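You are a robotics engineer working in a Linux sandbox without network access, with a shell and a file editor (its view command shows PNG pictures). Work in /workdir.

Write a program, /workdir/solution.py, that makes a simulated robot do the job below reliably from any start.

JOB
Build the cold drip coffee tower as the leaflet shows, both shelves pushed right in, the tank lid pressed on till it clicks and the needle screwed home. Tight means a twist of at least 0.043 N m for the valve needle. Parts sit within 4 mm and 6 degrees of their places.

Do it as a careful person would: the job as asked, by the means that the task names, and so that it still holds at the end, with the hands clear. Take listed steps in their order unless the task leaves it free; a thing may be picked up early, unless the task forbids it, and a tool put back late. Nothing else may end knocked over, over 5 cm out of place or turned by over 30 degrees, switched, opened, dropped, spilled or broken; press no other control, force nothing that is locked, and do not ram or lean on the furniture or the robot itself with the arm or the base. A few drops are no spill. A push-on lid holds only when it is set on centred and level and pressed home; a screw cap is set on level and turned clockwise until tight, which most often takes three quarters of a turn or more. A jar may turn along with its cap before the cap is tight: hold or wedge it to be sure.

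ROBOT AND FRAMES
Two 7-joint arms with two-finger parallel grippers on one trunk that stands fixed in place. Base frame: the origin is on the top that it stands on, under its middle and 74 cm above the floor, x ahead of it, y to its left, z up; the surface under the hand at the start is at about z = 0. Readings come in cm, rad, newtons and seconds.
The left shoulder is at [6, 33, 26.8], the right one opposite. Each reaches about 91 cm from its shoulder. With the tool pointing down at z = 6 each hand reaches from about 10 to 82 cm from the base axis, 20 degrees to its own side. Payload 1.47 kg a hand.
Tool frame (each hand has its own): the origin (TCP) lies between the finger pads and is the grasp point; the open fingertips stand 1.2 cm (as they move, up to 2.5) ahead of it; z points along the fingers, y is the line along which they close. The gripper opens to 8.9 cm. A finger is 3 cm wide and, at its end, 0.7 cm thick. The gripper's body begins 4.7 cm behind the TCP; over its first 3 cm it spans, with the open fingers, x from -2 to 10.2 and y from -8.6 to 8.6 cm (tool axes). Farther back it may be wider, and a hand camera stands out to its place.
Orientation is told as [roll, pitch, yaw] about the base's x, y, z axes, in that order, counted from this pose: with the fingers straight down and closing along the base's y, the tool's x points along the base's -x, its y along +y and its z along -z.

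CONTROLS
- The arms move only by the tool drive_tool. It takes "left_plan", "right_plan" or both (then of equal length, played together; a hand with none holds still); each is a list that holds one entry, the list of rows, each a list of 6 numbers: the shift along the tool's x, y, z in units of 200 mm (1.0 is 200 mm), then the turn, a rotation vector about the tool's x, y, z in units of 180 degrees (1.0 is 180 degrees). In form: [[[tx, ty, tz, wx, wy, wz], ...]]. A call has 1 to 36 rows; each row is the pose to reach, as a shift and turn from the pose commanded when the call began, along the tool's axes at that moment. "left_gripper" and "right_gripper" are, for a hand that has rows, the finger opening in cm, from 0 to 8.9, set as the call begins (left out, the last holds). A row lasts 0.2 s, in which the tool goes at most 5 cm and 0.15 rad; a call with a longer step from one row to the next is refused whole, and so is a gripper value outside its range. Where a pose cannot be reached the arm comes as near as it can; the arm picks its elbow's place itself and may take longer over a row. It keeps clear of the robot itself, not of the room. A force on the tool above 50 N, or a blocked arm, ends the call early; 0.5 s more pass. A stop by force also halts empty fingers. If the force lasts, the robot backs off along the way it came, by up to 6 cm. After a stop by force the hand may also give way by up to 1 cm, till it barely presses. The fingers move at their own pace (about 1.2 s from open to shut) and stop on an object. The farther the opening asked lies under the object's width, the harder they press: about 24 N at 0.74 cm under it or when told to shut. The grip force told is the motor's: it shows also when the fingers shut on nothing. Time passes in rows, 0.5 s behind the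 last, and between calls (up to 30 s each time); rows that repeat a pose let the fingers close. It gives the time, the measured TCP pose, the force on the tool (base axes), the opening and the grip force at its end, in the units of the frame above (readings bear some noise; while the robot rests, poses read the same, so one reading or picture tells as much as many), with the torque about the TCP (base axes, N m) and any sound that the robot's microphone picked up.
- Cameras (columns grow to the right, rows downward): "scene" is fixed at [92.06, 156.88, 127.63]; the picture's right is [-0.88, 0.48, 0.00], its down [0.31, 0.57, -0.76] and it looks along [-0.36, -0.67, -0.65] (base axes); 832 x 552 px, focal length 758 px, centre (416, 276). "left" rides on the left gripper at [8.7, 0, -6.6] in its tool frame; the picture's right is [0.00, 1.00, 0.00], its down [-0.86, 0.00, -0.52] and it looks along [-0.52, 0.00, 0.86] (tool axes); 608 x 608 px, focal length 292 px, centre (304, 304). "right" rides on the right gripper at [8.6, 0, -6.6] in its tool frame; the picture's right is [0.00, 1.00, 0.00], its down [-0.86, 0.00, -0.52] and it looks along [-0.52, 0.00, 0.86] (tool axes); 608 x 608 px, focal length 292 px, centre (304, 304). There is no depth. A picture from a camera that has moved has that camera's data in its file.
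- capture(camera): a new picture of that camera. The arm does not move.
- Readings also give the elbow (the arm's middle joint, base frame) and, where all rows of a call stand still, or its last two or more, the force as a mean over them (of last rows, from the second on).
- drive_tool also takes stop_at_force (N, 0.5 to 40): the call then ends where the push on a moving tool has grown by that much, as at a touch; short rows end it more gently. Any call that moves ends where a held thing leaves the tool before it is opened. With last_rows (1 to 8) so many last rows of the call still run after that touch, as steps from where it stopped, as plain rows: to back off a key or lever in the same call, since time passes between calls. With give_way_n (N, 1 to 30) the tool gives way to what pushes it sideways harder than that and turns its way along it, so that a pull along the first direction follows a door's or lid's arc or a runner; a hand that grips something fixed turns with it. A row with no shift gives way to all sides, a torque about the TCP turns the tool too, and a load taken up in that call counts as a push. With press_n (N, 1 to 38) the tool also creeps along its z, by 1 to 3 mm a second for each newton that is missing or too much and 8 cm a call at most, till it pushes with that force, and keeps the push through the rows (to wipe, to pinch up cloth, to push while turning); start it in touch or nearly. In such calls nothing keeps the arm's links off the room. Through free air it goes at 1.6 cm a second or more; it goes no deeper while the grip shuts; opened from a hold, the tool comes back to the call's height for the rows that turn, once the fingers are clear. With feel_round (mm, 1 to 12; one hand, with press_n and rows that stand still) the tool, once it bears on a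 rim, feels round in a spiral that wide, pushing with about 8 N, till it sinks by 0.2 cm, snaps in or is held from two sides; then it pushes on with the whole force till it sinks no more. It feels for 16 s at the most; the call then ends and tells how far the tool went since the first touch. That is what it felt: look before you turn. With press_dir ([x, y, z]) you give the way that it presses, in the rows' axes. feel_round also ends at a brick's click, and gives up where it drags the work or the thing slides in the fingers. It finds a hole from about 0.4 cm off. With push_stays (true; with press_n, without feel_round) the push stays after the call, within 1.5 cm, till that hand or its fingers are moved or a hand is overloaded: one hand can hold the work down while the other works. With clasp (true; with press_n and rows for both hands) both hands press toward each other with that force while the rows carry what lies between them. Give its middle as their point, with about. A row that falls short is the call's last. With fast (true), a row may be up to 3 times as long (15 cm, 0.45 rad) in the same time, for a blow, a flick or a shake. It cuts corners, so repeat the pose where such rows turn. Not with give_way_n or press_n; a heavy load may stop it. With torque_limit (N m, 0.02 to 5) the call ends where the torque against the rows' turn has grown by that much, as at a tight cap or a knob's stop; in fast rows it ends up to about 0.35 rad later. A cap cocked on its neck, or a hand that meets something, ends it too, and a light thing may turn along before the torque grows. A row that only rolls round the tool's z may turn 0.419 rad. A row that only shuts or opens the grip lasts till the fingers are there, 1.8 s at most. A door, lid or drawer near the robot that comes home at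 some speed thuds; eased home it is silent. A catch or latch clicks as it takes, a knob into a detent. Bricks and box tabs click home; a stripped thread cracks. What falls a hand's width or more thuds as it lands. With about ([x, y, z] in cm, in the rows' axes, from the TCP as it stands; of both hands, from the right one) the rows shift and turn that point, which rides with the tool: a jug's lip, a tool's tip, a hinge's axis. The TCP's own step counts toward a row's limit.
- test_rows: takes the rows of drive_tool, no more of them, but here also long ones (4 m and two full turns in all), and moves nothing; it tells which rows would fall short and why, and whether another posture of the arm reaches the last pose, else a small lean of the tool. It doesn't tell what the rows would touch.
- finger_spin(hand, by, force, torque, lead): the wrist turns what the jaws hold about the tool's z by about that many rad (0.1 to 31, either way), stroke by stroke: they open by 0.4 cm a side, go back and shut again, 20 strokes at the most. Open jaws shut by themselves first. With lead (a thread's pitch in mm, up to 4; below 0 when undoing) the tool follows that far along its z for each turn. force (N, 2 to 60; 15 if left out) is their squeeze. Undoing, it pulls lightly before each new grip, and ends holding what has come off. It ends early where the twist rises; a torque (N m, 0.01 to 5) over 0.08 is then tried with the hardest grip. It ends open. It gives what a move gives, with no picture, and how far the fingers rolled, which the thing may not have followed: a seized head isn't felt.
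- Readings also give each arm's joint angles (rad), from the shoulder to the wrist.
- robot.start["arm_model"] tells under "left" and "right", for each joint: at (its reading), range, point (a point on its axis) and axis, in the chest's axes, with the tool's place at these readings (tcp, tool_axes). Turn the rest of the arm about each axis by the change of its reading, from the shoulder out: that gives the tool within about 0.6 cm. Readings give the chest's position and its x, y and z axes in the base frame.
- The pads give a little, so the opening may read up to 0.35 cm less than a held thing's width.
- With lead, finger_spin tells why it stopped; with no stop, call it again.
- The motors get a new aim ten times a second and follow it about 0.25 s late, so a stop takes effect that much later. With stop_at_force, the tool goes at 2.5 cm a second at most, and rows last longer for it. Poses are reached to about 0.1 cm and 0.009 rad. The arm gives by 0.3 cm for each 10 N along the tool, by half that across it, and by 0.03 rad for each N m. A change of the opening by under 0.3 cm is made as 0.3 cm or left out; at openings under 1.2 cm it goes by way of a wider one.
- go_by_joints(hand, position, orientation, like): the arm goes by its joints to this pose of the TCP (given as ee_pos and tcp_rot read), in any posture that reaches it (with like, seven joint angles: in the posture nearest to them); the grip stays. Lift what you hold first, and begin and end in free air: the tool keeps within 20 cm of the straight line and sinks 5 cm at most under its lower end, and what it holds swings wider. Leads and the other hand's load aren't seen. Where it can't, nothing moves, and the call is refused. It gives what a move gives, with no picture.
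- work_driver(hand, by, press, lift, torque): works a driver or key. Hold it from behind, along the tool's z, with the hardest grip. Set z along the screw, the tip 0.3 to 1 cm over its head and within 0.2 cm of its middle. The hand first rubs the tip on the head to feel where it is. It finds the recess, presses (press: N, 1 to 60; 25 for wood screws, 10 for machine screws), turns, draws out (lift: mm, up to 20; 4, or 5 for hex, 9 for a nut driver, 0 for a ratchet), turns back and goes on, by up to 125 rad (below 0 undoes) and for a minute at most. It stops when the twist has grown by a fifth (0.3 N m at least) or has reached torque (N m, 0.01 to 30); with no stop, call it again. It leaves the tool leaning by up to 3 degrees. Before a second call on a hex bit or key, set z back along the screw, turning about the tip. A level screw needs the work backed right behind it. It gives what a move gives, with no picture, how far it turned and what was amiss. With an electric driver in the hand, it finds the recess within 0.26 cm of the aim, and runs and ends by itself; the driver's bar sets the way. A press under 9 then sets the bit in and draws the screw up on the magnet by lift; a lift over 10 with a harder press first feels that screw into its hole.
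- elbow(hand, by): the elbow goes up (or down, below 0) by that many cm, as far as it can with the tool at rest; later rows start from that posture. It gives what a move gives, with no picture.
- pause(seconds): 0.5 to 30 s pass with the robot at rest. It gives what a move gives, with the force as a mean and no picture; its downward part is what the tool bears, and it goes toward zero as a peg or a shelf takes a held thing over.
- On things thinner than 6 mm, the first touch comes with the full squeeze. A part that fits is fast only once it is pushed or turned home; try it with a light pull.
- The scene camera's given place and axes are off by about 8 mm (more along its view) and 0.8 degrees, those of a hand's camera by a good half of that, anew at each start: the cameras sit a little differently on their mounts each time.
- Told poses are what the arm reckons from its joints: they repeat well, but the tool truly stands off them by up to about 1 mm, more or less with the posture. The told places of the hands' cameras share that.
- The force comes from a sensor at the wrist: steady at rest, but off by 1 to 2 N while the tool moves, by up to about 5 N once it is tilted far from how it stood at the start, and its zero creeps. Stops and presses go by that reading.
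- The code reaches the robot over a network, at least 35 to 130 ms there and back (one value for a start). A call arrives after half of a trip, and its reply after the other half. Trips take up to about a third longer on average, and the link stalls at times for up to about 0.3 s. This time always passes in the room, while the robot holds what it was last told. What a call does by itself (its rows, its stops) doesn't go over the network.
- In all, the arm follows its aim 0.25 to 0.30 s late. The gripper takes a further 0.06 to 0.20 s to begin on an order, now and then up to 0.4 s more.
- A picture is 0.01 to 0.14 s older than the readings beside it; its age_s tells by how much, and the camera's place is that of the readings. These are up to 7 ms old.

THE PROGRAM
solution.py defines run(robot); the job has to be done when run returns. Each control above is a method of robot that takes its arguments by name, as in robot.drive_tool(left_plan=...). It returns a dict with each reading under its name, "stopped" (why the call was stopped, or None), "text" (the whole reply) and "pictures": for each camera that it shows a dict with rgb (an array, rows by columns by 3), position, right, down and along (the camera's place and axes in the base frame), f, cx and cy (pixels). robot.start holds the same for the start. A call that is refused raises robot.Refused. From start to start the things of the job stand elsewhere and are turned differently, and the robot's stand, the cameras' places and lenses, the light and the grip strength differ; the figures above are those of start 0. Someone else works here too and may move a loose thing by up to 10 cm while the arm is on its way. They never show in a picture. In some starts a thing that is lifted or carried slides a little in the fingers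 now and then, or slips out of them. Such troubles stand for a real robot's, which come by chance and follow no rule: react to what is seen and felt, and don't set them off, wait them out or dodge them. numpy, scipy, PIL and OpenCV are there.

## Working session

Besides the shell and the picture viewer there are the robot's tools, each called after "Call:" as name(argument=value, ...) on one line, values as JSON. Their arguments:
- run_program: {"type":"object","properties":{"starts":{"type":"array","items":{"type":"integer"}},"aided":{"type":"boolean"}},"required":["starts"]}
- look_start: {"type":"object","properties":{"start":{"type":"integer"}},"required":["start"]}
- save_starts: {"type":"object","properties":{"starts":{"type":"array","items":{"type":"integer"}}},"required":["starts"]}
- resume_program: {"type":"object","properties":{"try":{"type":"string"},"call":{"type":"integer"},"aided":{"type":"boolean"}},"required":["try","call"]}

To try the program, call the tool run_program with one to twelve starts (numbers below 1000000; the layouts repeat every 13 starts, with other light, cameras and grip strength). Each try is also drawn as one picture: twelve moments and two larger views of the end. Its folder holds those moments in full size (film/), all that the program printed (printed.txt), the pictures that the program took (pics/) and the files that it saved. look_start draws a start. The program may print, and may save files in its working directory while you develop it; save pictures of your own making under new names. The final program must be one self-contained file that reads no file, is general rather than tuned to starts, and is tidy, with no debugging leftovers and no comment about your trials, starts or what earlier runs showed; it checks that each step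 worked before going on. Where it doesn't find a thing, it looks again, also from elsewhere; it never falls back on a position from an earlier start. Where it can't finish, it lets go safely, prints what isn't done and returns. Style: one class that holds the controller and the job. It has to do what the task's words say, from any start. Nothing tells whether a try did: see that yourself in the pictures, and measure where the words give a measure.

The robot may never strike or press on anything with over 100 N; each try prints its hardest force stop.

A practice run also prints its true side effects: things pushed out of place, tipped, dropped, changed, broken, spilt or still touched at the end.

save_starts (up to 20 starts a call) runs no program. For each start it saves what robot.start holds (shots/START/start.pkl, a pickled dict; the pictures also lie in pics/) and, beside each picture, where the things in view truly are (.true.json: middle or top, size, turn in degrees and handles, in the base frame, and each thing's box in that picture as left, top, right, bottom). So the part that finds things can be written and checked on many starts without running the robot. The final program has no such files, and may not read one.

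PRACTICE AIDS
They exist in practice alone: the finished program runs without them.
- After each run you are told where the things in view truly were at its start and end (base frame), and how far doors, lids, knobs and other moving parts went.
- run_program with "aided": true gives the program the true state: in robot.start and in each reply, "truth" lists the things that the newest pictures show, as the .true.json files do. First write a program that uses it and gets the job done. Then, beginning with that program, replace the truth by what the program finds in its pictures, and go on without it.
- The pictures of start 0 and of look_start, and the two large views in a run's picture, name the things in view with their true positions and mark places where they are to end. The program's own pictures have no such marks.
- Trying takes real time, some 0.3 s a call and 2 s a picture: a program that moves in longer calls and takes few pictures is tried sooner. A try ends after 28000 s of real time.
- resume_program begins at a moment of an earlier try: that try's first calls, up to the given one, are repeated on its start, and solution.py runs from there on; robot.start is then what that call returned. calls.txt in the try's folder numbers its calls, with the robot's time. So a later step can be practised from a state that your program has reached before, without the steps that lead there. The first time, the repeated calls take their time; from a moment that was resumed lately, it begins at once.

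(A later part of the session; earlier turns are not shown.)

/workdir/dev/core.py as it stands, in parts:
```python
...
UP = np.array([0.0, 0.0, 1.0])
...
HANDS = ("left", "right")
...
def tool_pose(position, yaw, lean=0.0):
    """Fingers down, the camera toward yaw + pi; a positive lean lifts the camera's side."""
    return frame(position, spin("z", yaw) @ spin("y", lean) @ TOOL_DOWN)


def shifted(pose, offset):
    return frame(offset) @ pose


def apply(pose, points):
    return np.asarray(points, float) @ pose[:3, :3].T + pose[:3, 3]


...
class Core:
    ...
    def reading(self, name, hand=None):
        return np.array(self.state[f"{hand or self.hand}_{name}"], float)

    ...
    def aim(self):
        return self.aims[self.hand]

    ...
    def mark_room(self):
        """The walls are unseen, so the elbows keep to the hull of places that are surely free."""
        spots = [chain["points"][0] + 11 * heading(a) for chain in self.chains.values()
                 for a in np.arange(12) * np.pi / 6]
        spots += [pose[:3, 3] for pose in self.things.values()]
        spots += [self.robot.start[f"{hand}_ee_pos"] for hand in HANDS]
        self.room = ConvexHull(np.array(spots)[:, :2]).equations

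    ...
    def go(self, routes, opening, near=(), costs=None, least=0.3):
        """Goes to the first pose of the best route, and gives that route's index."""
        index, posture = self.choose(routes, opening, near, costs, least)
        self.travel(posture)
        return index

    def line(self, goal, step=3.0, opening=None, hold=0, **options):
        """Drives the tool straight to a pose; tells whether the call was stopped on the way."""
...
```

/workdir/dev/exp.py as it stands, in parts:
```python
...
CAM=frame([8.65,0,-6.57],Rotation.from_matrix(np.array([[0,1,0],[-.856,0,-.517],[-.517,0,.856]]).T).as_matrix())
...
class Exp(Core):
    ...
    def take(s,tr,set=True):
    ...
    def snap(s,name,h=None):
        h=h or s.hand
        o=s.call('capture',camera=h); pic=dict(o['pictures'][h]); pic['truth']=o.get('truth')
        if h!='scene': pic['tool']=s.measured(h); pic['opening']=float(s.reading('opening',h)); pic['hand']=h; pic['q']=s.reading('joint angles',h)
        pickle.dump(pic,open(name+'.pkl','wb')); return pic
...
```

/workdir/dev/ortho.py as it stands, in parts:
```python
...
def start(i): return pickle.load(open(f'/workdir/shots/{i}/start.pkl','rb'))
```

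View /tmp/a.png

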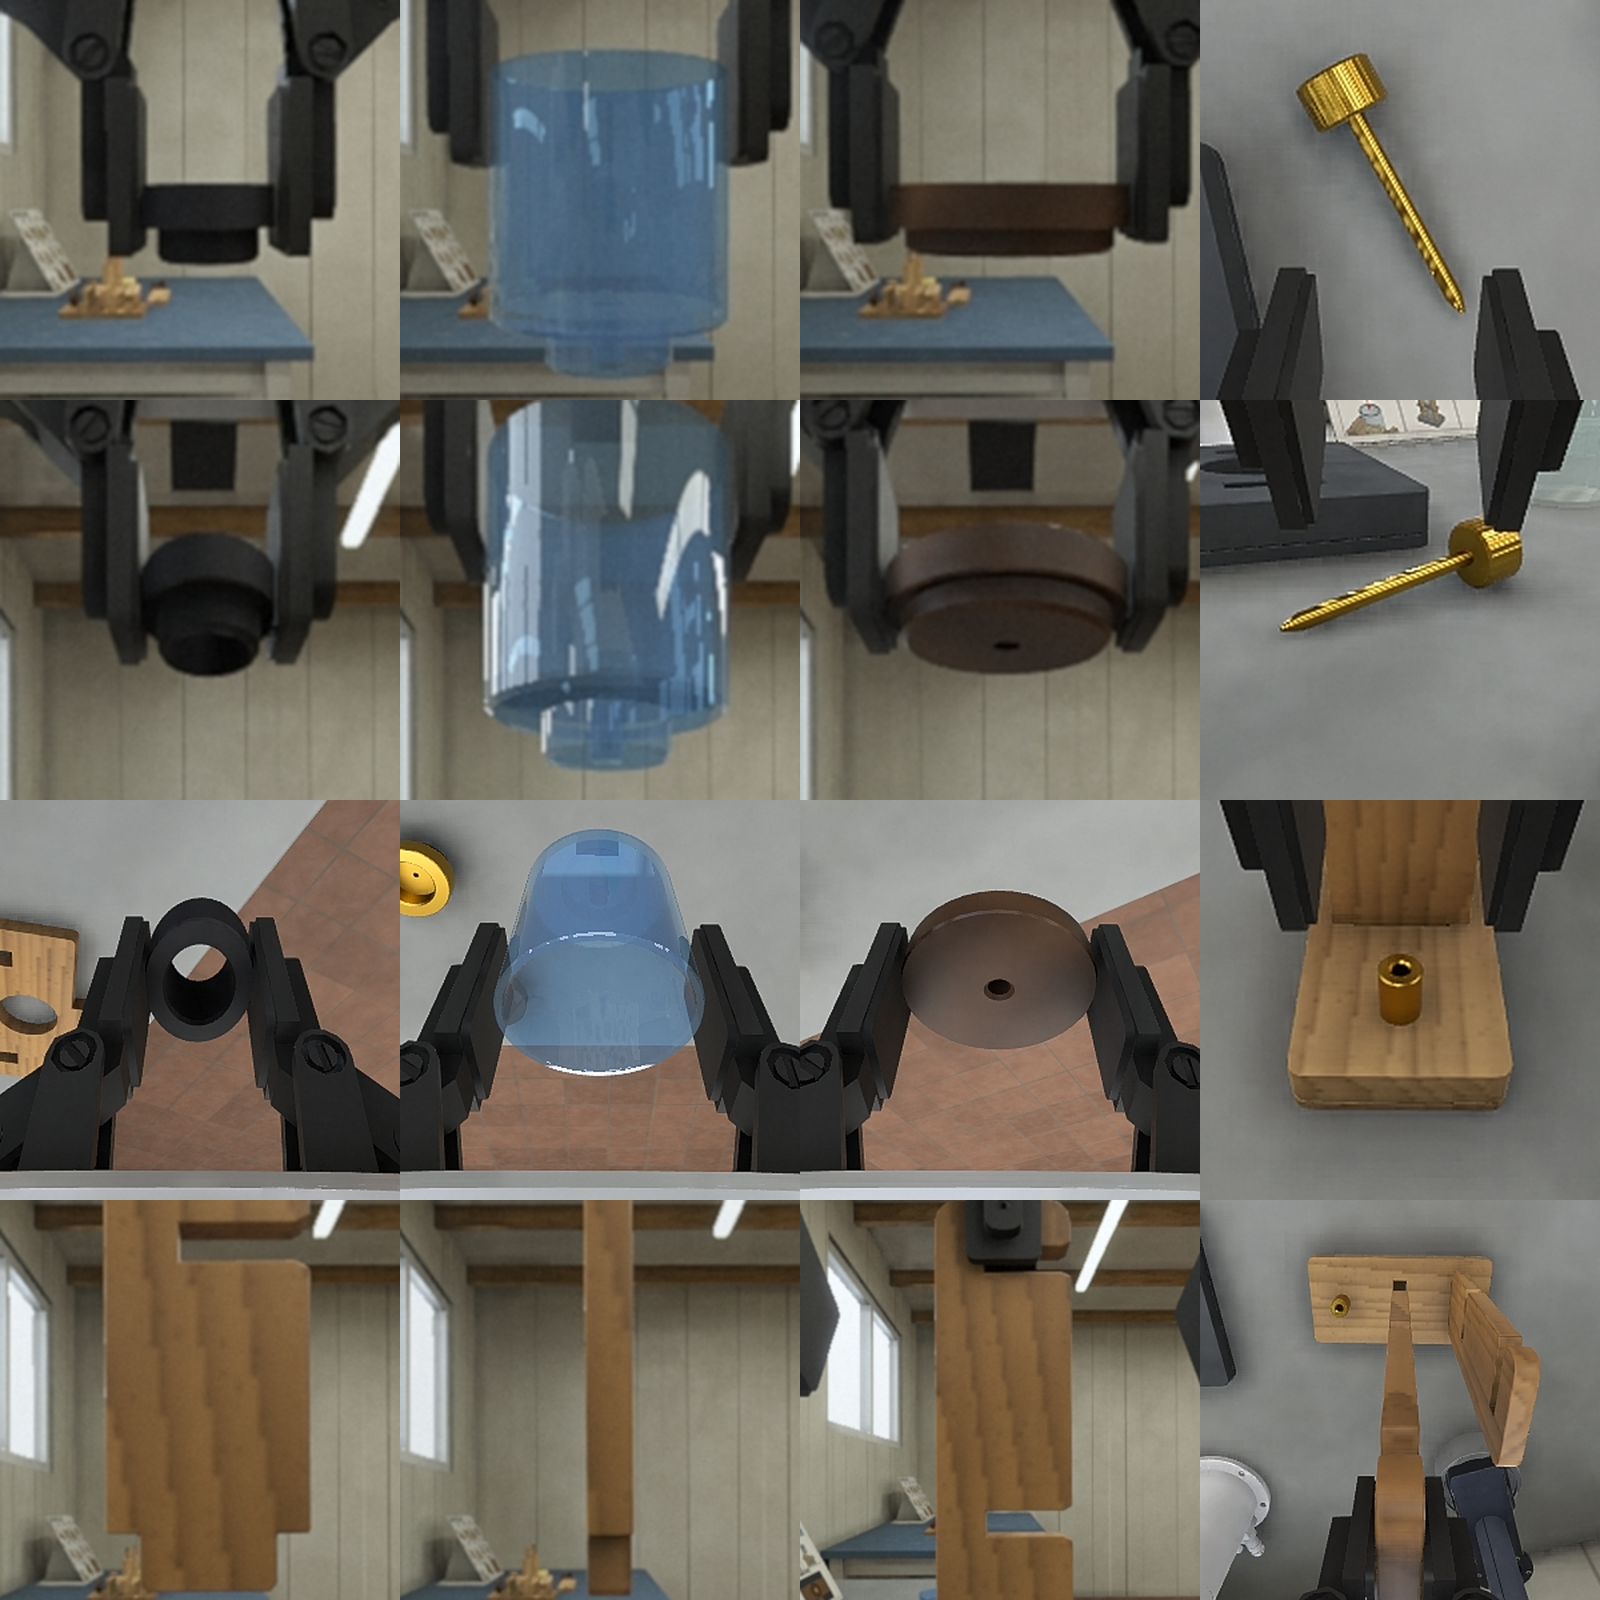

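```bash
cd /workdir; cat >> dev/exp.py <<'E'
def aimed(point,yaw,lean,seen):
    T=tool_pose((0,0,0),yaw,lean); return shifted(T,np.asarray(point)-apply(T@CAM,seen))
E
cat > solution.py <<'E'
import sys
sys.path.insert(0,'/workdir/dev')
from exp import *
def run(robot):
    s=Exp(robot); s.take(robot.start['truth']); s.mark_room()
    for h in HANDS:
        s.hand=h; p=s.aim[:3,3]; s.line(shifted(s.aim,UP*(42-p[2])))
    for h in HANDS:
        s.hand=h; side=1 if h=='left' else -1
        for i,y in enumerate((side*np.pi/2,-side*np.pi/2)):
            try:
                s.go([[aimed((36,side*30,0),y,.543,(0,0,54))]],8.9); s.snap(f'survey_{h}{i}')
            except Trouble as e: print(h,i,e)
    B=s.things['base']; s.hand='left' if B[1,3]>0 else 'right'
    c=apply(B,(0,0,2.6))
    for k in range(6):
        seen=(0,-3,21) if k<4 else ((k-4.5)*26,-8,30)
        opts=[(k*np.pi/2+d,l) for d in (0,-.35,.35,-.7,.7) for l in (0,.25,.5)]
        try:
            t=time.process_time()
            i=s.go([[aimed(c,y,l,seen)] for y,l in opts],8.9,costs=[abs(y-k*np.pi/2)*2+l*2 for y,l in opts],least=2); s.snap(f'calib{k}')
            print(k,np.round(opts[i],2),s.reading('joint angles'),round(time.process_time()-t,1))
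        except Trouble as e: print(k,e)
    if 'press' in s.state['text']: print(s.state['text'][-200:])
E
```

```text
(no output)
```

Call:
run_program(starts=[13,14,15,16,17,18,19,20,21,22,23,24], aided=true)

```text
start 13: the program ran to its end; ended at 54 s after 25 calls; force stops 0; side effects: none; picture: runs/011_start13/film.png
truly, at the start (base frame, cm): slate base middle [20.0, 25.8, 1.3], turned -92.0 degrees; slotted upright middle [28.9, 1.5, 12.8], turned 91.0 degrees; slotted shelf middle [48.6, 20.1, 0.5], turned -153.0 degrees; slotted upright middle [28.8, 7.0, 12.8], turned 91.0 degrees; slotted shelf middle [40.3, -15.5, 0.5], turned 134.0 degrees; coffee carafe middle [35.1, 24.4, 3.6], turned 93.0 degrees; funnel ring middle [33.9, 42.3, 0.9], turned -41.0 degrees; rubber collar middle [56.6, 40.7, 0.9], turned 6.0 degrees; brew glass middle [26.8, 70.4, 3.1], turned -81.0 degrees; coffee basket middle [30.4, 55.8, 2.0], turned 59.0 degrees; shower plate middle [43.4, 39.7, 1.2], turned -79.0 degrees; drip nozzle middle [46.0, 47.5, 1.2], turned 154.0 degrees; water tank middle [46.4, 72.7, 3.6], turned 1.0 degrees; tank lid middle [49.7, 60.0, 0.8], turned -100.0 degrees; valve needle middle [11.7, 11.0, 0.8], turned -144.0 degrees; parts block middle [28.8, 7.0, 2.3], turned 91.0 degrees
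truly, at the end (base frame, cm): slate base middle [20.0, 25.8, 1.3], turned -92.0 degrees; slotted upright middle [28.9, 1.5, 12.8], turned 91.0 degrees; slotted shelf middle [48.6, 20.1, 0.5], turned -153.0 degrees; slotted upright middle [28.8, 7.0, 12.8], turned 91.0 degrees; slotted shelf middle [40.3, -15.5, 0.5], turned 134.0 degrees; coffee carafe middle [35.1, 24.4, 3.6], turned 93.0 degrees; funnel ring middle [33.9, 42.3, 0.9], turned -41.0 degrees; rubber collar middle [56.6, 40.7, 0.9], turned 6.0 degrees; brew glass middle [26.8, 70.4, 3.1], turned -81.0 degrees; coffee basket middle [30.4, 55.8, 2.0], turned 59.0 degrees; shower plate middle [43.4, 39.7, 1.2], turned -79.0 degrees; drip nozzle middle [46.0, 47.5, 1.2], turned 154.0 degrees; water tank middle [46.4, 72.7, 3.6], turned 1.0 degrees; tank lid middle [49.7, 60.0, 0.8], turned -100.0 degrees; valve needle middle [11.7, 11.0, 0.8], turned -144.0 degrees; parts block middle [28.8, 7.0, 2.3], turned 91.0 degrees
left 1 no free posture reaches there
0 [0.  0.5] [ 0.83 -0.38 -0.59  2.63 -0.06  1.32 -2.79] 0.3
1 [1.22 0.5 ] [-1.03 -0.92  0.58  2.92  0.66  1.58 -2.85] 0.4
2 the arm was stopped on its way: stopped (left hand): the arm was blocked (upper arm on something outside); the commanded pose is now the measured one
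3 [4.71 0.5 ] [ 0.77 -0.5   0.28  2.76 -0.14  1.29  2.63] 0.3
4 [6.28 0.25] [-1.12 -0.98  0.63  2.55  0.34  1.66  2.36] 0.4
5 [7.85 0.25] [-1.29 -1.09  0.74  2.51  0.81  1.78 -2.44] 0.3

start 14: the program ran to its end; ended at 47 s after 19 calls; force stops 0; side effects: none; picture: runs/011_start14/film.png
truly, at the start (base frame, cm): slate base middle [24.9, 31.5, 1.3], turned 25.0 degrees; slotted upright middle [21.5, -4.2, 12.8], turned 94.0 degrees; slotted shelf middle [37.5, 10.2, 0.5], turned 79.0 degrees; slotted upright middle [21.1, 1.3, 12.8], turned 94.0 degrees; slotted shelf middle [39.8, -12.3, 0.5], turned 145.0 degrees; coffee carafe middle [42.0, 47.2, 3.6], turned -91.0 degrees; funnel ring middle [54.2, 8.1, 0.9], turned -158.0 degrees; rubber collar middle [53.0, 56.1, 0.9], turned 90.0 degrees; brew glass middle [25.2, 47.5, 3.1], turned 45.0 degrees; coffee basket middle [50.2, 23.9, 2.0], turned -178.0 degrees; shower plate middle [50.5, 65.0, 1.2], turned -103.0 degrees; drip nozzle middle [47.2, 39.8, 1.2], turned -88.0 degrees; water tank middle [27.9, 69.9, 3.6], turned 172.0 degrees; tank lid middle [39.4, 64.2, 0.8], turned -151.0 degrees; valve needle middle [23.9, 17.3, 0.8], turned 4.0 degrees; parts block middle [21.1, 1.3, 2.3], turned 94.0 degrees
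truly, at the end (base frame, cm): slate base middle [24.9, 31.5, 1.3], turned 25.0 degrees; slotted upright middle [21.5, -4.2, 12.8], turned 94.0 degrees; slotted shelf middle [37.5, 10.2, 0.5], turned 79.0 degrees; slotted upright middle [21.1, 1.3, 12.8], turned 94.0 degrees; slotted shelf middle [39.8, -12.3, 0.5], turned 145.0 degrees; coffee carafe middle [42.0, 47.2, 3.6], turned -91.0 degrees; funnel ring middle [54.2, 8.1, 0.9], turned -158.0 degrees; rubber collar middle [53.0, 56.1, 0.9], turned 90.0 degrees; brew glass middle [25.2, 47.5, 3.1], turned 45.0 degrees; coffee basket middle [50.2, 23.9, 2.0], turned -178.0 degrees; shower plate middle [50.5, 65.0, 1.2], turned -103.0 degrees; drip nozzle middle [47.2, 39.8, 1.2], turned -88.0 degrees; water tank middle [27.9, 69.9, 3.6], turned 172.0 degrees; tank lid middle [39.4, 64.2, 0.8], turned -151.0 degrees; valve needle middle [23.9, 17.3, 0.8], turned 4.0 degrees; parts block middle [21.1, 1.3, 2.3], turned 94.0 degrees
left 1 no free posture reaches there
0 [0.   0.25] [-0.95 -0.92  0.92  2.7   0.6   1.43  2.6 ] 0.3
1 [1.22 0.5 ] [-0.68 -0.46  0.14  2.74  0.38  1.28 -2.68] 0.2
2 no free posture reaches there
3 [5.06 0.5 ] [ 0.44 -0.39  0.18  2.69 -0.23  1.25  2.63] 0.2
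4 [6.28 0.25] [-0.77 -0.54  0.34  2.42  0.06  1.46  2.63] 0.2
5 [7.85 0.  ] [-0.3  -0.57  0.29  2.45  0.16  1.24 -1.68] 0.2

start 15: the program ran to its end; ended at 39 s after 22 calls; force stops 0; side effects: none; picture: runs/011_start15/film.png
truly, at the start (base frame, cm): slate base middle [30.6, 20.1, 1.3], turned 2.0 degrees; slotted upright middle [29.4, -2.9, 12.8], turned 110.0 degrees; slotted shelf middle [49.6, 17.3, 0.5], turned 8.0 degrees; slotted upright middle [27.6, 2.3, 12.8], turned 110.0 degrees; slotted shelf middle [51.3, -6.6, 0.5], turned 118.0 degrees; coffee carafe middle [39.0, 75.4, 3.6], turned 79.0 degrees; funnel ring middle [39.4, 47.5, 0.9], turned 169.0 degrees; rubber collar middle [51.3, 42.2, 0.9], turned 56.0 degrees; brew glass middle [47.1, 30.2, 3.1], turned 164.0 degrees; coffee basket middle [26.7, 33.0, 2.0], turned -71.0 degrees; shower plate middle [41.1, 39.5, 1.2], turned -30.0 degrees; drip nozzle middle [55.6, 30.1, 1.2], turned -18.0 degrees; water tank middle [30.2, 58.6, 3.6], turned 75.0 degrees; tank lid middle [52.7, 65.9, 0.8], turned -63.0 degrees; valve needle middle [36.5, 30.6, 0.8], turned 2.0 degrees; parts block middle [27.6, 2.3, 2.3], turned 110.0 degrees
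truly, at the end (base frame, cm): slate base middle [30.6, 20.1, 1.3], turned 2.0 degrees; slotted upright middle [29.4, -2.9, 12.8], turned 110.0 degrees; slotted shelf middle [49.6, 17.3, 0.5], turned 8.0 degrees; slotted upright middle [27.6, 2.3, 12.8], turned 110.0 degrees; slotted shelf middle [51.3, -6.6, 0.5], turned 118.0 degrees; coffee carafe middle [39.0, 75.4, 3.6], turned 79.0 degrees; funnel ring middle [39.4, 47.5, 0.9], turned 169.0 degrees; rubber collar middle [51.3, 42.2, 0.9], turned 56.0 degrees; brew glass middle [47.1, 30.2, 3.1], turned 164.0 degrees; coffee basket middle [26.7, 33.0, 2.0], turned -71.0 degrees; shower plate middle [41.1, 39.5, 1.2], turned -30.0 degrees; drip nozzle middle [55.6, 30.1, 1.2], turned -18.0 degrees; water tank middle [30.2, 58.6, 3.6], turned 75.0 degrees; tank lid middle [52.7, 65.9, 0.8], turned -63.0 degrees; valve needle middle [36.5, 30.6, 0.8], turned 2.0 degrees; parts block middle [27.6, 2.3, 2.3], turned 110.0 degrees
left 1 no free posture reaches there
0 [0.35 0.25] [ 0.33 -0.3  -0.03  2.56  0.16  1.09 -2.59] 0.3
1 [0.87 0.25] [ 0.24 -0.44 -0.03  2.69  0.24  1.02 -2.19] 0.2
2 the arm was stopped on its way: stopped (left hand): the arm was blocked (upper arm on something outside); the commanded pose is now the measured one
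3 [4.71 0.25] [ 0.7  -0.36  0.01  2.62 -0.21  1.06  2.41] 0.4
4 [5.58 0.  ] [-0.08 -0.5   0.14  2.42  0.07  1.22  2.46] 0.2
5 [7.85 0.  ] [ 0.36 -0.26 -0.03  2.23 -0.01  1.18 -1.24] 0.3

start 16: the program ran to its end; ended at 43 s after 25 calls; force stops 0; side effects: none; picture: runs/011_start16/film.png
truly, at the start (base frame, cm): slate base middle [24.1, 24.6, 1.3], turned 40.0 degrees; slotted upright middle [19.3, -3.9, 12.8], turned 69.0 degrees; slotted shelf middle [48.3, 13.9, 0.5], turned 8.0 degrees; slotted upright middle [21.3, 1.2, 12.8], turned 69.0 degrees; slotted shelf middle [35.2, -16.5, 0.5], turned 163.0 degrees; coffee carafe middle [30.4, 43.7, 3.6], turned -33.0 degrees; funnel ring middle [46.8, 40.3, 0.9], turned 170.0 degrees; rubber collar middle [40.2, 56.0, 0.9], turned -9.0 degrees; brew glass middle [53.5, 51.8, 3.1], turned -137.0 degrees; coffee basket middle [25.1, 54.2, 2.0], turned -32.0 degrees; shower plate middle [42.5, 23.9, 1.2], turned 1.0 degrees; drip nozzle middle [40.3, 64.4, 1.2], turned -174.0 degrees; water tank middle [27.5, 65.5, 3.6], turned -89.0 degrees; tank lid middle [54.9, 64.6, 0.8], turned -177.0 degrees; valve needle middle [20.4, 41.7, 0.8], turned 144.0 degrees; parts block middle [21.3, 1.2, 2.3], turned 69.0 degrees
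truly, at the end (base frame, cm): slate base middle [24.1, 24.6, 1.3], turned 40.0 degrees; slotted upright middle [19.3, -3.9, 12.8], turned 69.0 degrees; slotted shelf middle [48.3, 13.9, 0.5], turned 8.0 degrees; slotted upright middle [21.3, 1.2, 12.8], turned 69.0 degrees; slotted shelf middle [35.2, -16.5, 0.5], turned 163.0 degrees; coffee carafe middle [30.4, 43.7, 3.6], turned -33.0 degrees; funnel ring middle [46.8, 40.3, 0.9], turned 170.0 degrees; rubber collar middle [40.2, 56.0, 0.9], turned -9.0 degrees; brew glass middle [53.5, 51.8, 3.1], turned -137.0 degrees; coffee basket middle [25.1, 54.2, 2.0], turned -32.0 degrees; shower plate middle [42.5, 23.9, 1.2], turned 1.0 degrees; drip nozzle middle [40.3, 64.4, 1.2], turned -174.0 degrees; water tank middle [27.5, 65.5, 3.6], turned -89.0 degrees; tank lid middle [54.9, 64.6, 0.8], turned -177.0 degrees; valve needle middle [20.4, 41.7, 0.8], turned 144.0 degrees; parts block middle [21.3, 1.2, 2.3], turned 69.0 degrees
left 1 no free posture reaches there
0 [0.35 0.5 ] [ 0.8  -0.31 -0.71  2.56  0.03  1.26 -2.65] 0.2
1 [1.22 0.5 ] [-0.98 -0.74  0.64  2.83  0.72  1.47 -2.75] 0.3
2 [3.84 0.5 ] [-0.39  0.39  2.    2.73  2.38 -1.16 -0.21] 0.4
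3 the arm refused a move: it found no way there; nothing moved
4 [6.28 0.25] [-0.94 -0.76  0.6   2.47  0.28  1.57  2.59] 0.3
5 [7.85 0.  ] [-0.04 -0.55  0.26  2.44  0.14  1.24 -1.44] 0.3

start 17: the program ran to its end; ended at 44 s after 23 calls; force stops 0; side effects: none; picture: runs/011_start17/film.png
truly, at the start (base frame, cm): slate base middle [36.2, 22.2, 1.3], turned -105.0 degrees; slotted upright middle [20.9, -0.3, 12.8], turned 29.0 degrees; slotted shelf middle [46.8, -0.9, 0.5], turned 128.0 degrees; slotted upright middle [25.7, 2.4, 12.8], turned 29.0 degrees; slotted shelf middle [11.7, -18.4, 0.5], turned -84.0 degrees; coffee carafe middle [65.1, 24.2, 3.6], turned 122.0 degrees; funnel ring middle [60.4, 30.9, 0.9], turned 132.0 degrees; rubber collar middle [60.0, 16.5, 0.9], turned 101.0 degrees; brew glass middle [48.7, 37.1, 3.1], turned -32.0 degrees; coffee basket middle [51.5, 28.0, 2.0], turned 41.0 degrees; shower plate middle [55.1, 6.1, 1.2], turned -46.0 degrees; drip nozzle middle [72.7, 40.1, 1.2], turned -119.0 degrees; water tank middle [57.4, 42.7, 3.6], turned 177.0 degrees; tank lid middle [75.8, 29.8, 0.8], turned 19.0 degrees; valve needle middle [32.8, -11.1, 0.8], turned -137.0 degrees; parts block middle [25.7, 2.4, 2.3], turned 29.0 degrees
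truly, at the end (base frame, cm): slate base middle [36.2, 22.2, 1.3], turned -105.0 degrees; slotted upright middle [20.9, -0.3, 12.8], turned 29.0 degrees; slotted shelf middle [46.8, -0.9, 0.5], turned 128.0 degrees; slotted upright middle [25.7, 2.4, 12.8], turned 29.0 degrees; slotted shelf middle [11.7, -18.4, 0.5], turned -84.0 degrees; coffee carafe middle [65.1, 24.2, 3.6], turned 122.0 degrees; funnel ring middle [60.4, 30.9, 0.9], turned 132.0 degrees; rubber collar middle [60.0, 16.5, 0.9], turned 101.0 degrees; brew glass middle [48.7, 37.1, 3.1], turned -32.0 degrees; coffee basket middle [51.5, 28.0, 2.0], turned 41.0 degrees; shower plate middle [55.1, 6.1, 1.2], turned -46.0 degrees; drip nozzle middle [72.7, 40.1, 1.2], turned -119.0 degrees; water tank middle [57.4, 42.7, 3.6], turned 177.0 degrees; tank lid middle [75.8, 29.8, 0.8], turned 19.0 degrees; valve needle middle [32.8, -11.1, 0.8], turned -137.0 degrees; parts block middle [25.7, 2.4, 2.3], turned 29.0 degrees
0 [0.35 0.  ] [ 0.34 -0.41 -0.    2.66 -0.01  0.89 -2.45] 0.3
1 [1.57 0.  ] [ 0.33 -0.42  0.01  2.67  0.    0.89 -1.24] 0.3
2 [3.14 0.  ] [ 0.34 -0.43  0.01  2.68  0.    0.89  0.34] 0.3
3 [4.71 0.  ] [ 0.35 -0.41  0.    2.66  0.    0.89  1.92] 0.3
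4 [5.93 0.  ] [-0.36 -0.46  0.28  2.37  0.13  1.21  2.63] 0.2
5 [7.85 0.  ] [ 0.21 -0.1   0.03  2.06  0.01  1.18 -1.33] 0.2

start 18: the program ran to its end; ended at 36 s after 21 calls; force stops 0; side effects: none; picture: runs/011_start18/film.png
truly, at the start (base frame, cm): slate base middle [37.0, 19.4, 1.3], turned 48.0 degrees; slotted upright middle [8.2, 7.1, 12.8], turned 15.0 degrees; slotted shelf middle [42.5, 0.4, 0.5], turned 120.0 degrees; slotted upright middle [13.5, 8.5, 12.8], turned 15.0 degrees; slotted shelf middle [25.7, -11.2, 0.5], turned -133.0 degrees; coffee carafe middle [51.1, 35.5, 3.6], turned 137.0 degrees; funnel ring middle [48.4, 12.4, 0.9], turned -51.0 degrees; rubber collar middle [22.4, 27.2, 0.9], turned 14.0 degrees; brew glass middle [60.2, 14.7, 3.1], turned 30.0 degrees; coffee basket middle [61.1, 27.8, 2.0], turned -34.0 degrees; shower plate middle [71.8, 24.5, 1.2], turned -67.0 degrees; drip nozzle middle [52.2, 24.6, 1.2], turned -46.0 degrees; water tank middle [55.7, 49.6, 3.6], turned -139.0 degrees; tank lid middle [73.6, 36.5, 0.8], turned 77.0 degrees; valve needle middle [16.6, -5.2, 0.8], turned 116.0 degrees; leaflet middle [43.2, 63.6, 13.3], turned 43.0 degrees
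truly, at the end (base frame, cm): slate base middle [37.0, 19.4, 1.3], turned 48.0 degrees; slotted upright middle [8.2, 7.1, 12.8], turned 15.0 degrees; slotted shelf middle [42.5, 0.4, 0.5], turned 120.0 degrees; slotted upright middle [13.5, 8.5, 12.8], turned 15.0 degrees; slotted shelf middle [25.7, -11.2, 0.5], turned -133.0 degrees; coffee carafe middle [51.1, 35.5, 3.6], turned 137.0 degrees; funnel ring middle [48.4, 12.4, 0.9], turned -51.0 degrees; rubber collar middle [22.4, 27.2, 0.9], turned 14.0 degrees; brew glass middle [60.2, 14.7, 3.1], turned 30.0 degrees; coffee basket middle [61.1, 27.8, 2.0], turned -34.0 degrees; shower plate middle [71.8, 24.5, 1.2], turned -67.0 degrees; drip nozzle middle [52.2, 24.6, 1.2], turned -46.0 degrees; water tank middle [55.7, 49.6, 3.6], turned -139.0 degrees; tank lid middle [73.6, 36.5, 0.8], turned 77.0 degrees; valve needle middle [16.6, -5.2, 0.8], turned 116.0 degrees
left 1 no free posture reaches there
0 [0. 0.] [ 0.66 -0.35 -0.25  2.6  -0.11  0.88 -2.64] 0.2
1 [1.57 0.  ] [ 0.41 -0.36 -0.01  2.62 -0.    0.87 -1.17] 0.2
2 [3.14 0.  ] [ 0.4  -0.36  0.02  2.62  0.01  0.88  0.42] 0.2
3 [4.71 0.  ] [ 0.4  -0.34  0.03  2.61  0.01  0.88  1.99] 0.2
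4 [6.28 0.  ] [-1.11 -0.95  0.81  2.43  0.63  1.49  2.53] 0.3
5 [7.85 0.  ] [ 0.13 -0.05  0.17  2.01  0.01  1.18 -1.27] 0.2

start 19: the program ran to its end; ended at 49 s after 24 calls; force stops 0; side effects: none; picture: runs/011_start19/film.png
truly, at the start (base frame, cm): slate base middle [22.2, -23.7, 1.3], turned -84.0 degrees; slotted upright middle [28.3, 10.7, 12.8], turned -61.0 degrees; slotted shelf middle [4.4, -18.2, 0.5], turned -86.0 degrees; slotted upright middle [31.0, 5.9, 12.8], turned -61.0 degrees; slotted shelf middle [11.3, 19.2, 0.5], turned -149.0 degrees; coffee carafe middle [4.1, -58.2, 3.6], turned 19.0 degrees; funnel ring middle [38.8, -24.6, 0.9], turned 72.0 degrees; rubber collar middle [18.8, -39.2, 0.9], turned 96.0 degrees; brew glass middle [33.8, -58.9, 3.1], turned 10.0 degrees; coffee basket middle [37.0, -44.0, 2.0], turned 46.0 degrees; shower plate middle [0.0, -46.4, 1.2], turned -73.0 degrees; drip nozzle middle [16.5, -48.1, 1.2], turned 74.0 degrees; water tank middle [21.5, -63.1, 3.6], turned 31.0 degrees; tank lid middle [18.7, -73.5, 0.8], turned 151.0 degrees; valve needle middle [16.1, 4.0, 0.8], turned -83.0 degrees; parts block middle [31.0, 5.9, 2.3], turned -61.0 degrees
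truly, at the end (base frame, cm): slate base middle [22.2, -23.7, 1.3], turned -84.0 degrees; slotted upright middle [28.3, 10.7, 12.8], turned -61.0 degrees; slotted shelf middle [4.4, -18.2, 0.5], turned -86.0 degrees; slotted upright middle [31.0, 5.9, 12.8], turned -61.0 degrees; slotted shelf middle [11.3, 19.2, 0.5], turned -149.0 degrees; coffee carafe middle [4.1, -58.2, 3.6], turned 19.0 degrees; funnel ring middle [38.8, -24.6, 0.9], turned 72.0 degrees; rubber collar middle [18.8, -39.2, 0.9], turned 96.0 degrees; brew glass middle [33.8, -58.9, 3.1], turned 10.0 degrees; coffee basket middle [37.0, -44.0, 2.0], turned 46.0 degrees; shower plate middle [0.0, -46.4, 1.2], turned -73.0 degrees; drip nozzle middle [16.5, -48.1, 1.2], turned 74.0 degrees; water tank middle [21.5, -63.1, 3.6], turned 31.0 degrees; tank lid middle [18.7, -73.5, 0.8], turned 151.0 degrees; valve needle middle [16.1, 4.0, 0.8], turned -83.0 degrees; parts block middle [31.0, 5.9, 2.3], turned -61.0 degrees
0 [0.   0.25] [ 1.2  -0.86 -0.81  2.76 -0.45  1.31 -2.3 ] 0.2
1 [1.57 0.5 ] [ 0.76 -0.37  0.27  2.67 -0.18  1.26  2.65] 0.3
2 [3.49 0.  ] [ 1.55 -1.64 -0.83  2.94 -0.85  1.77  1.05] 0.3
3 [5.06 0.  ] [ 1.61 -1.69 -0.86  2.92 -0.89  1.83 -0.48] 0.1
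4 [6.28 0.  ] [ 1.09 -0.71 -0.12  2.55 -0.08  1.3  -2.12] 0.2
5 [7.85 0.25] [ 0.51 -0.39  0.09  2.34 -0.18  1.33  2.22] 0.2

start 20: the program ran to its end; ended at 44 s after 24 calls; force stops 0; side effects: none; picture: runs/011_start20/film.png
truly, at the start (base frame, cm): slate base middle [40.4, 22.4, 1.3], turned 47.0 degrees; slotted upright middle [7.8, 8.4, 12.8], turned 48.0 degrees; slotted shelf middle [43.2, 1.7, 0.5], turned -44.0 degrees; slotted upright middle [11.5, 12.5, 12.8], turned 48.0 degrees; slotted shelf middle [20.4, -10.5, 0.5], turned 111.0 degrees; coffee carafe middle [41.6, 40.8, 3.6], turned 85.0 degrees; funnel ring middle [55.9, 4.9, 0.9], turned -69.0 degrees; rubber collar middle [54.3, 29.7, 0.9], turned 6.0 degrees; brew glass middle [53.9, 15.5, 3.1], turned -81.0 degrees; coffee basket middle [63.1, 12.9, 2.0], turned -34.0 degrees; shower plate middle [64.9, 22.2, 1.2], turned -143.0 degrees; drip nozzle middle [49.3, 52.3, 1.2], turned -149.0 degrees; water tank middle [57.0, 49.2, 3.6], turned 45.0 degrees; tank lid middle [58.1, 39.0, 0.8], turned -38.0 degrees; valve needle middle [30.5, 34.5, 0.8], turned -70.0 degrees; leaflet middle [28.6, 59.7, 13.3], turned 42.0 degrees
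truly, at the end (base frame, cm): slate base middle [40.4, 22.4, 1.3], turned 47.0 degrees; slotted upright middle [7.8, 8.4, 12.8], turned 48.0 degrees; slotted shelf middle [43.2, 1.7, 0.5], turned -44.0 degrees; slotted upright middle [11.5, 12.5, 12.8], turned 48.0 degrees; slotted shelf middle [20.4, -10.5, 0.5], turned 111.0 degrees; coffee carafe middle [41.6, 40.8, 3.6], turned 85.0 degrees; funnel ring middle [55.9, 4.9, 0.9], turned -69.0 degrees; rubber collar middle [54.3, 29.7, 0.9], turned 6.0 degrees; brew glass middle [53.9, 15.5, 3.1], turned -81.0 degrees; coffee basket middle [63.1, 12.9, 2.0], turned -34.0 degrees; shower plate middle [64.9, 22.2, 1.2], turned -143.0 degrees; drip nozzle middle [49.3, 52.3, 1.2], turned -149.0 degrees; water tank middle [57.0, 49.2, 3.6], turned 45.0 degrees; tank lid middle [58.1, 39.0, 0.8], turned -38.0 degrees; valve needle middle [30.5, 34.5, 0.8], turned -70.0 degrees
0 [0. 0.] [ 0.89 -0.31 -0.59  2.52 -0.21  0.89 -2.68] 0.3
1 [1.57 0.  ] [ 0.3  -0.27 -0.01  2.55 -0.01  0.87 -1.27] 0.3
2 [3.14 0.  ] [ 0.28 -0.28  0.02  2.55  0.01  0.87  0.3 ] 0.3
3 [4.71 0.  ] [ 0.26 -0.27  0.04  2.54  0.02  0.87  1.87] 0.3
4 [5.93 0.  ] [-0.37 -0.3   0.29  2.24  0.1   1.19  2.67] 0.2
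5 [7.85 0.  ] [ 0.03  0.04  0.19  1.91 -0.01  1.2  -1.35] 0.2

start 21: the program ran to its end; ended at 45 s after 23 calls; force stops 0; side effects: none; picture: runs/011_start21/film.png
truly, at the start (base frame, cm): slate base middle [38.4, 19.3, 1.3], turned 42.0 degrees; slotted upright middle [8.7, 7.5, 12.8], turned 10.0 degrees; slotted shelf middle [44.6, -0.9, 0.5], turned -136.0 degrees; slotted upright middle [14.1, 8.4, 12.8], turned 10.0 degrees; slotted shelf middle [28.1, -10.1, 0.5], turned 118.0 degrees; coffee carafe middle [75.9, 27.0, 3.6], turned 174.0 degrees; funnel ring middle [53.3, 15.1, 0.9], turned 168.0 degrees; rubber collar middle [45.6, 47.3, 0.9], turned 12.0 degrees; brew glass middle [62.7, 17.8, 3.1], turned -140.0 degrees; coffee basket middle [63.3, 38.8, 2.0], turned 169.0 degrees; shower plate middle [72.7, 47.2, 1.2], turned 43.0 degrees; drip nozzle middle [63.3, 54.8, 1.2], turned -154.0 degrees; water tank middle [52.7, 36.8, 3.6], turned -149.0 degrees; tank lid middle [82.2, 39.4, 0.8], turned 154.0 degrees; valve needle middle [36.8, 35.4, 0.8], turned -25.0 degrees; leaflet middle [33.8, 58.3, 13.3], turned 44.0 degrees
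truly, at the end (base frame, cm): slate base middle [38.4, 19.3, 1.3], turned 42.0 degrees; slotted upright middle [8.7, 7.5, 12.8], turned 10.0 degrees; slotted shelf middle [44.6, -0.9, 0.5], turned -136.0 degrees; slotted upright middle [14.1, 8.4, 12.8], turned 10.0 degrees; slotted shelf middle [28.1, -10.1, 0.5], turned 118.0 degrees; coffee carafe middle [75.9, 27.0, 3.6], turned 174.0 degrees; funnel ring middle [53.3, 15.1, 0.9], turned 168.0 degrees; rubber collar middle [45.6, 47.3, 0.9], turned 12.0 degrees; brew glass middle [62.7, 17.8, 3.1], turned -140.0 degrees; coffee basket middle [63.3, 38.8, 2.0], turned 169.0 degrees; shower plate middle [72.7, 47.2, 1.2], turned 43.0 degrees; drip nozzle middle [63.3, 54.8, 1.2], turned -154.0 degrees; water tank middle [52.7, 36.8, 3.6], turned -149.0 degrees; tank lid middle [82.2, 39.4, 0.8], turned 154.0 degrees; valve needle middle [36.8, 35.4, 0.8], turned -25.0 degrees
0 [0. 0.] [ 0.71 -0.3  -0.31  2.56 -0.12  0.88 -2.64] 0.3
1 [1.57 0.  ] [ 0.43 -0.3  -0.04  2.57 -0.02  0.87 -1.16] 0.3
2 [3.14 0.  ] [ 0.39 -0.31  0.02  2.58  0.01  0.87  0.4 ] 0.3
3 [4.71 0.  ] [ 0.4  -0.29  0.01  2.56  0.    0.87  1.98] 0.2
4 [6.28 0.  ] [-1.09 -0.86  0.83  2.4   0.6   1.44  2.58] 0.3
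5 [7.85 0.  ] [ 0.12 -0.    0.18  1.96  0.    1.19 -1.28] 0.3

start 22: the program ran to its end; ended at 48 s after 23 calls; force stops 0; side effects: none; picture: runs/011_start22/film.png
truly, at the start (base frame, cm): slate base middle [35.4, 31.7, 1.3], turned 86.0 degrees; slotted upright middle [29.9, 0.1, 12.8], turned 68.0 degrees; slotted shelf middle [51.7, 27.2, 0.5], turned -102.0 degrees; slotted upright middle [31.9, 5.2, 12.8], turned 68.0 degrees; slotted shelf middle [47.6, -2.1, 0.5], turned 94.0 degrees; coffee carafe middle [28.1, 63.1, 3.6], turned -144.0 degrees; funnel ring middle [18.0, 34.9, 0.9], turned 54.0 degrees; rubber collar middle [40.9, 51.3, 0.9], turned 116.0 degrees; brew glass middle [32.5, 51.4, 3.1], turned 6.0 degrees; shower plate middle [51.3, 62.4, 1.2], turned 172.0 degrees; drip nozzle middle [50.2, 50.8, 1.2], turned -138.0 degrees; water tank middle [26.4, 75.0, 3.6], turned 30.0 degrees; tank lid middle [52.7, 74.3, 0.8], turned -134.0 degrees; parts block middle [31.9, 5.2, 2.3], turned 68.0 degrees
truly, at the end (base frame, cm): slate base middle [35.4, 31.7, 1.3], turned 86.0 degrees; slotted upright middle [29.9, 0.1, 12.8], turned 68.0 degrees; slotted shelf middle [51.7, 27.2, 0.5], turned -102.0 degrees; slotted upright middle [31.9, 5.2, 12.8], turned 68.0 degrees; slotted shelf middle [47.6, -2.1, 0.5], turned 94.0 degrees; coffee carafe middle [28.1, 63.1, 3.6], turned -144.0 degrees; funnel ring middle [18.0, 34.9, 0.9], turned 54.0 degrees; rubber collar middle [40.9, 51.3, 0.9], turned 116.0 degrees; brew glass middle [32.5, 51.4, 3.1], turned 6.0 degrees; coffee basket middle [16.7, 23.9, 2.0], turned 84.0 degrees; shower plate middle [51.3, 62.4, 1.2], turned 172.0 degrees; drip nozzle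 middle [50.2, 50.8, 1.2], turned -138.0 degrees; water tank middle [26.4, 75.0, 3.6], turned 30.0 degrees; tank lid middle [52.7, 74.3, 0.8], turned -134.0 degrees; valve needle middle [11.1, 11.0, 0.8], turned -65.0 degrees; parts block middle [31.9, 5.2, 2.3], turned 68.0 degrees
0 [-0.35  0.  ] [-0.34 -0.55  0.38  2.73  0.25  0.94  2.64] 0.2
1 [1.57 0.  ] [-0.1  -0.53  0.13  2.75  0.09  0.92 -1.61] 0.3
2 [3.14 0.  ] [-0.19 -0.55  0.24  2.75  0.15  0.93 -0.08] 0.2
3 [4.71 0.  ] [-0.17 -0.53  0.23  2.74  0.14  0.93  1.51] 0.3
4 [6.28 0.  ] [-0.71 -0.58  0.27  2.46  0.16  1.25  2.61] 0.2
5 [7.85 0.  ] [ 0.02 -0.17  0.    2.13  0.    1.18 -1.54] 0.3

start 23: the program ran to its end; ended at 50 s after 29 calls; force stops 0; side effects: none; picture: runs/011_start23/film.png
truly, at the start (base frame, cm): slate base middle [30.2, 25.6, 1.3], turned 163.0 degrees; slotted upright middle [20.9, -2.8, 12.8], turned 71.0 degrees; slotted shelf middle [54.2, 7.5, 0.5], turned 108.0 degrees; slotted upright middle [22.7, 2.4, 12.8], turned 71.0 degrees; slotted shelf middle [39.8, -11.2, 0.5], turned -159.0 degrees; coffee carafe middle [36.0, 41.5, 3.6], turned 146.0 degrees; funnel ring middle [40.8, 6.1, 0.9], turned 56.0 degrees; rubber collar middle [56.2, 24.7, 0.9], turned -144.0 degrees; brew glass middle [25.3, 56.2, 3.1], turned 130.0 degrees; coffee basket middle [49.8, 39.8, 2.0], turned -130.0 degrees; shower plate middle [27.0, 66.9, 1.2], turned 50.0 degrees; drip nozzle middle [41.1, 52.1, 1.2], turned 157.0 degrees; water tank middle [36.3, 64.3, 3.6], turned 109.0 degrees; tank lid middle [53.2, 55.4, 0.8], turned 116.0 degrees; valve needle middle [44.1, 24.5, 0.8], turned -35.0 degrees; parts block middle [22.7, 2.4, 2.3], turned 71.0 degrees
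truly, at the end (base frame, cm): slate base middle [30.2, 25.6, 1.3], turned 163.0 degrees; slotted upright middle [20.9, -2.8, 12.8], turned 71.0 degrees; slotted shelf middle [54.2, 7.5, 0.5], turned 108.0 degrees; slotted upright middle [22.7, 2.4, 12.8], turned 71.0 degrees; slotted shelf middle [39.8, -11.2, 0.5], turned -159.0 degrees; coffee carafe middle [36.0, 41.5, 3.6], turned 146.0 degrees; funnel ring middle [40.8, 6.1, 0.9], turned 56.0 degrees; rubber collar middle [56.2, 24.7, 0.9], turned -144.0 degrees; brew glass middle [25.3, 56.2, 3.1], turned 130.0 degrees; coffee basket middle [49.8, 39.8, 2.0], turned -130.0 degrees; shower plate middle [27.0, 66.9, 1.2], turned 50.0 degrees; drip nozzle middle [41.1, 52.1, 1.2], turned 157.0 degrees; water tank middle [36.3, 64.3, 3.6], turned 109.0 degrees; tank lid middle [53.2, 55.4, 0.8], turned 116.0 degrees; valve needle middle [44.1, 24.5, 0.8], turned -35.0 degrees; parts block middle [22.7, 2.4, 2.3], turned 71.0 degrees
left 1 no free posture reaches there
0 [0.35 0.25] [ 0.34 -0.37 -0.2   2.61  0.05  1.11 -2.66] 0.2
1 [1.22 0.5 ] [-0.13 -0.35 -0.14  2.68  0.39  1.15 -2.4 ] 0.3
2 [3.84 0.25] [-1.37  1.49  2.24  2.87 -1.11  1.81  2.23] 0.5
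3 [4.71 0.25] [ 0.49 -0.51  0.09  2.74 -0.19  1.06  2.24] 0.5
4 [6.28 0.  ] [-1.27 -1.15  0.67  2.57  0.6   1.62  2.21] 0.9
5 [7.85 0.  ] [ 0.17 -0.32  0.02  2.28  0.01  1.18 -1.39] 0.4

start 24: the program ran to its end; ended at 43 s after 22 calls; force stops 0; side effects: none; picture: runs/011_start24/film.png
truly, at the start (base frame, cm): slate base middle [42.7, 25.9, 1.3], turned 28.0 degrees; slotted upright middle [21.1, 6.5, 12.8], turned 53.0 degrees; slotted shelf middle [46.0, 5.6, 0.5], turned 55.0 degrees; slotted upright middle [24.5, 10.9, 12.8], turned 53.0 degrees; slotted shelf middle [32.1, -6.4, 0.5], turned -58.0 degrees; coffee carafe middle [43.5, 54.7, 3.6], turned -103.0 degrees; funnel ring middle [55.9, 17.2, 0.9], turned 85.0 degrees; rubber collar middle [64.1, 29.1, 0.9], turned -46.0 degrees; brew glass middle [34.0, 40.6, 3.1], turned -136.0 degrees; coffee basket middle [47.4, 45.0, 2.0], turned 146.0 degrees; shower plate middle [55.4, 36.5, 1.2], turned 31.0 degrees; drip nozzle middle [58.5, 47.4, 1.2], turned -81.0 degrees; water tank middle [69.7, 57.6, 3.6], turned -50.0 degrees; tank lid middle [75.6, 52.5, 0.8], turned 133.0 degrees; valve needle middle [28.0, 35.4, 0.8], turned 77.0 degrees; leaflet middle [24.4, 65.1, 13.3], turned 55.0 degrees
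truly, at the end (base frame, cm): slate base middle [42.7, 25.9, 1.3], turned 28.0 degrees; slotted upright middle [21.1, 6.5, 12.8], turned 53.0 degrees; slotted shelf middle [46.0, 5.6, 0.5], turned 55.0 degrees; slotted upright middle [24.5, 10.9, 12.8], turned 53.0 degrees; slotted shelf middle [32.1, -6.4, 0.5], turned -58.0 degrees; coffee carafe middle [43.5, 54.7, 3.6], turned -103.0 degrees; funnel ring middle [55.9, 17.2, 0.9], turned 85.0 degrees; rubber collar middle [64.1, 29.1, 0.9], turned -46.0 degrees; brew glass middle [34.0, 40.6, 3.1], turned -136.0 degrees; coffee basket middle [47.4, 45.0, 2.0], turned 146.0 degrees; shower plate middle [55.4, 36.5, 1.2], turned 31.0 degrees; drip nozzle middle [58.5, 47.4, 1.2], turned -81.0 degrees; water tank middle [69.7, 57.6, 3.6], turned -50.0 degrees; tank lid middle [75.6, 52.5, 0.8], turned 133.0 degrees; valve needle middle [28.0, 35.4, 0.8], turned 77.0 degrees; parts block middle [24.5, 10.9, 2.3], turned 53.0 degrees
0 [0.35 0.  ] [ 0.28 -0.21 -0.1   2.48 -0.02  0.87 -2.59] 0.3
1 [1.57 0.  ] [ 0.22 -0.23 -0.04  2.5  -0.01  0.86 -1.38] 0.2
2 [3.14 0.  ] [ 0.13 -0.23  0.07  2.51  0.02  0.87  0.18] 0.3
3 [4.71 0.  ] [ 0.11 -0.22  0.09  2.49  0.02  0.87  1.75] 0.3
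4 [5.93 0.  ] [-0.15 -0.2   0.03  2.17  0.01  1.17  2.66] 0.2
5 [7.85 0.  ] [ 0.07  0.09  0.07  1.84 -0.01  1.21 -1.42] 0.3
```

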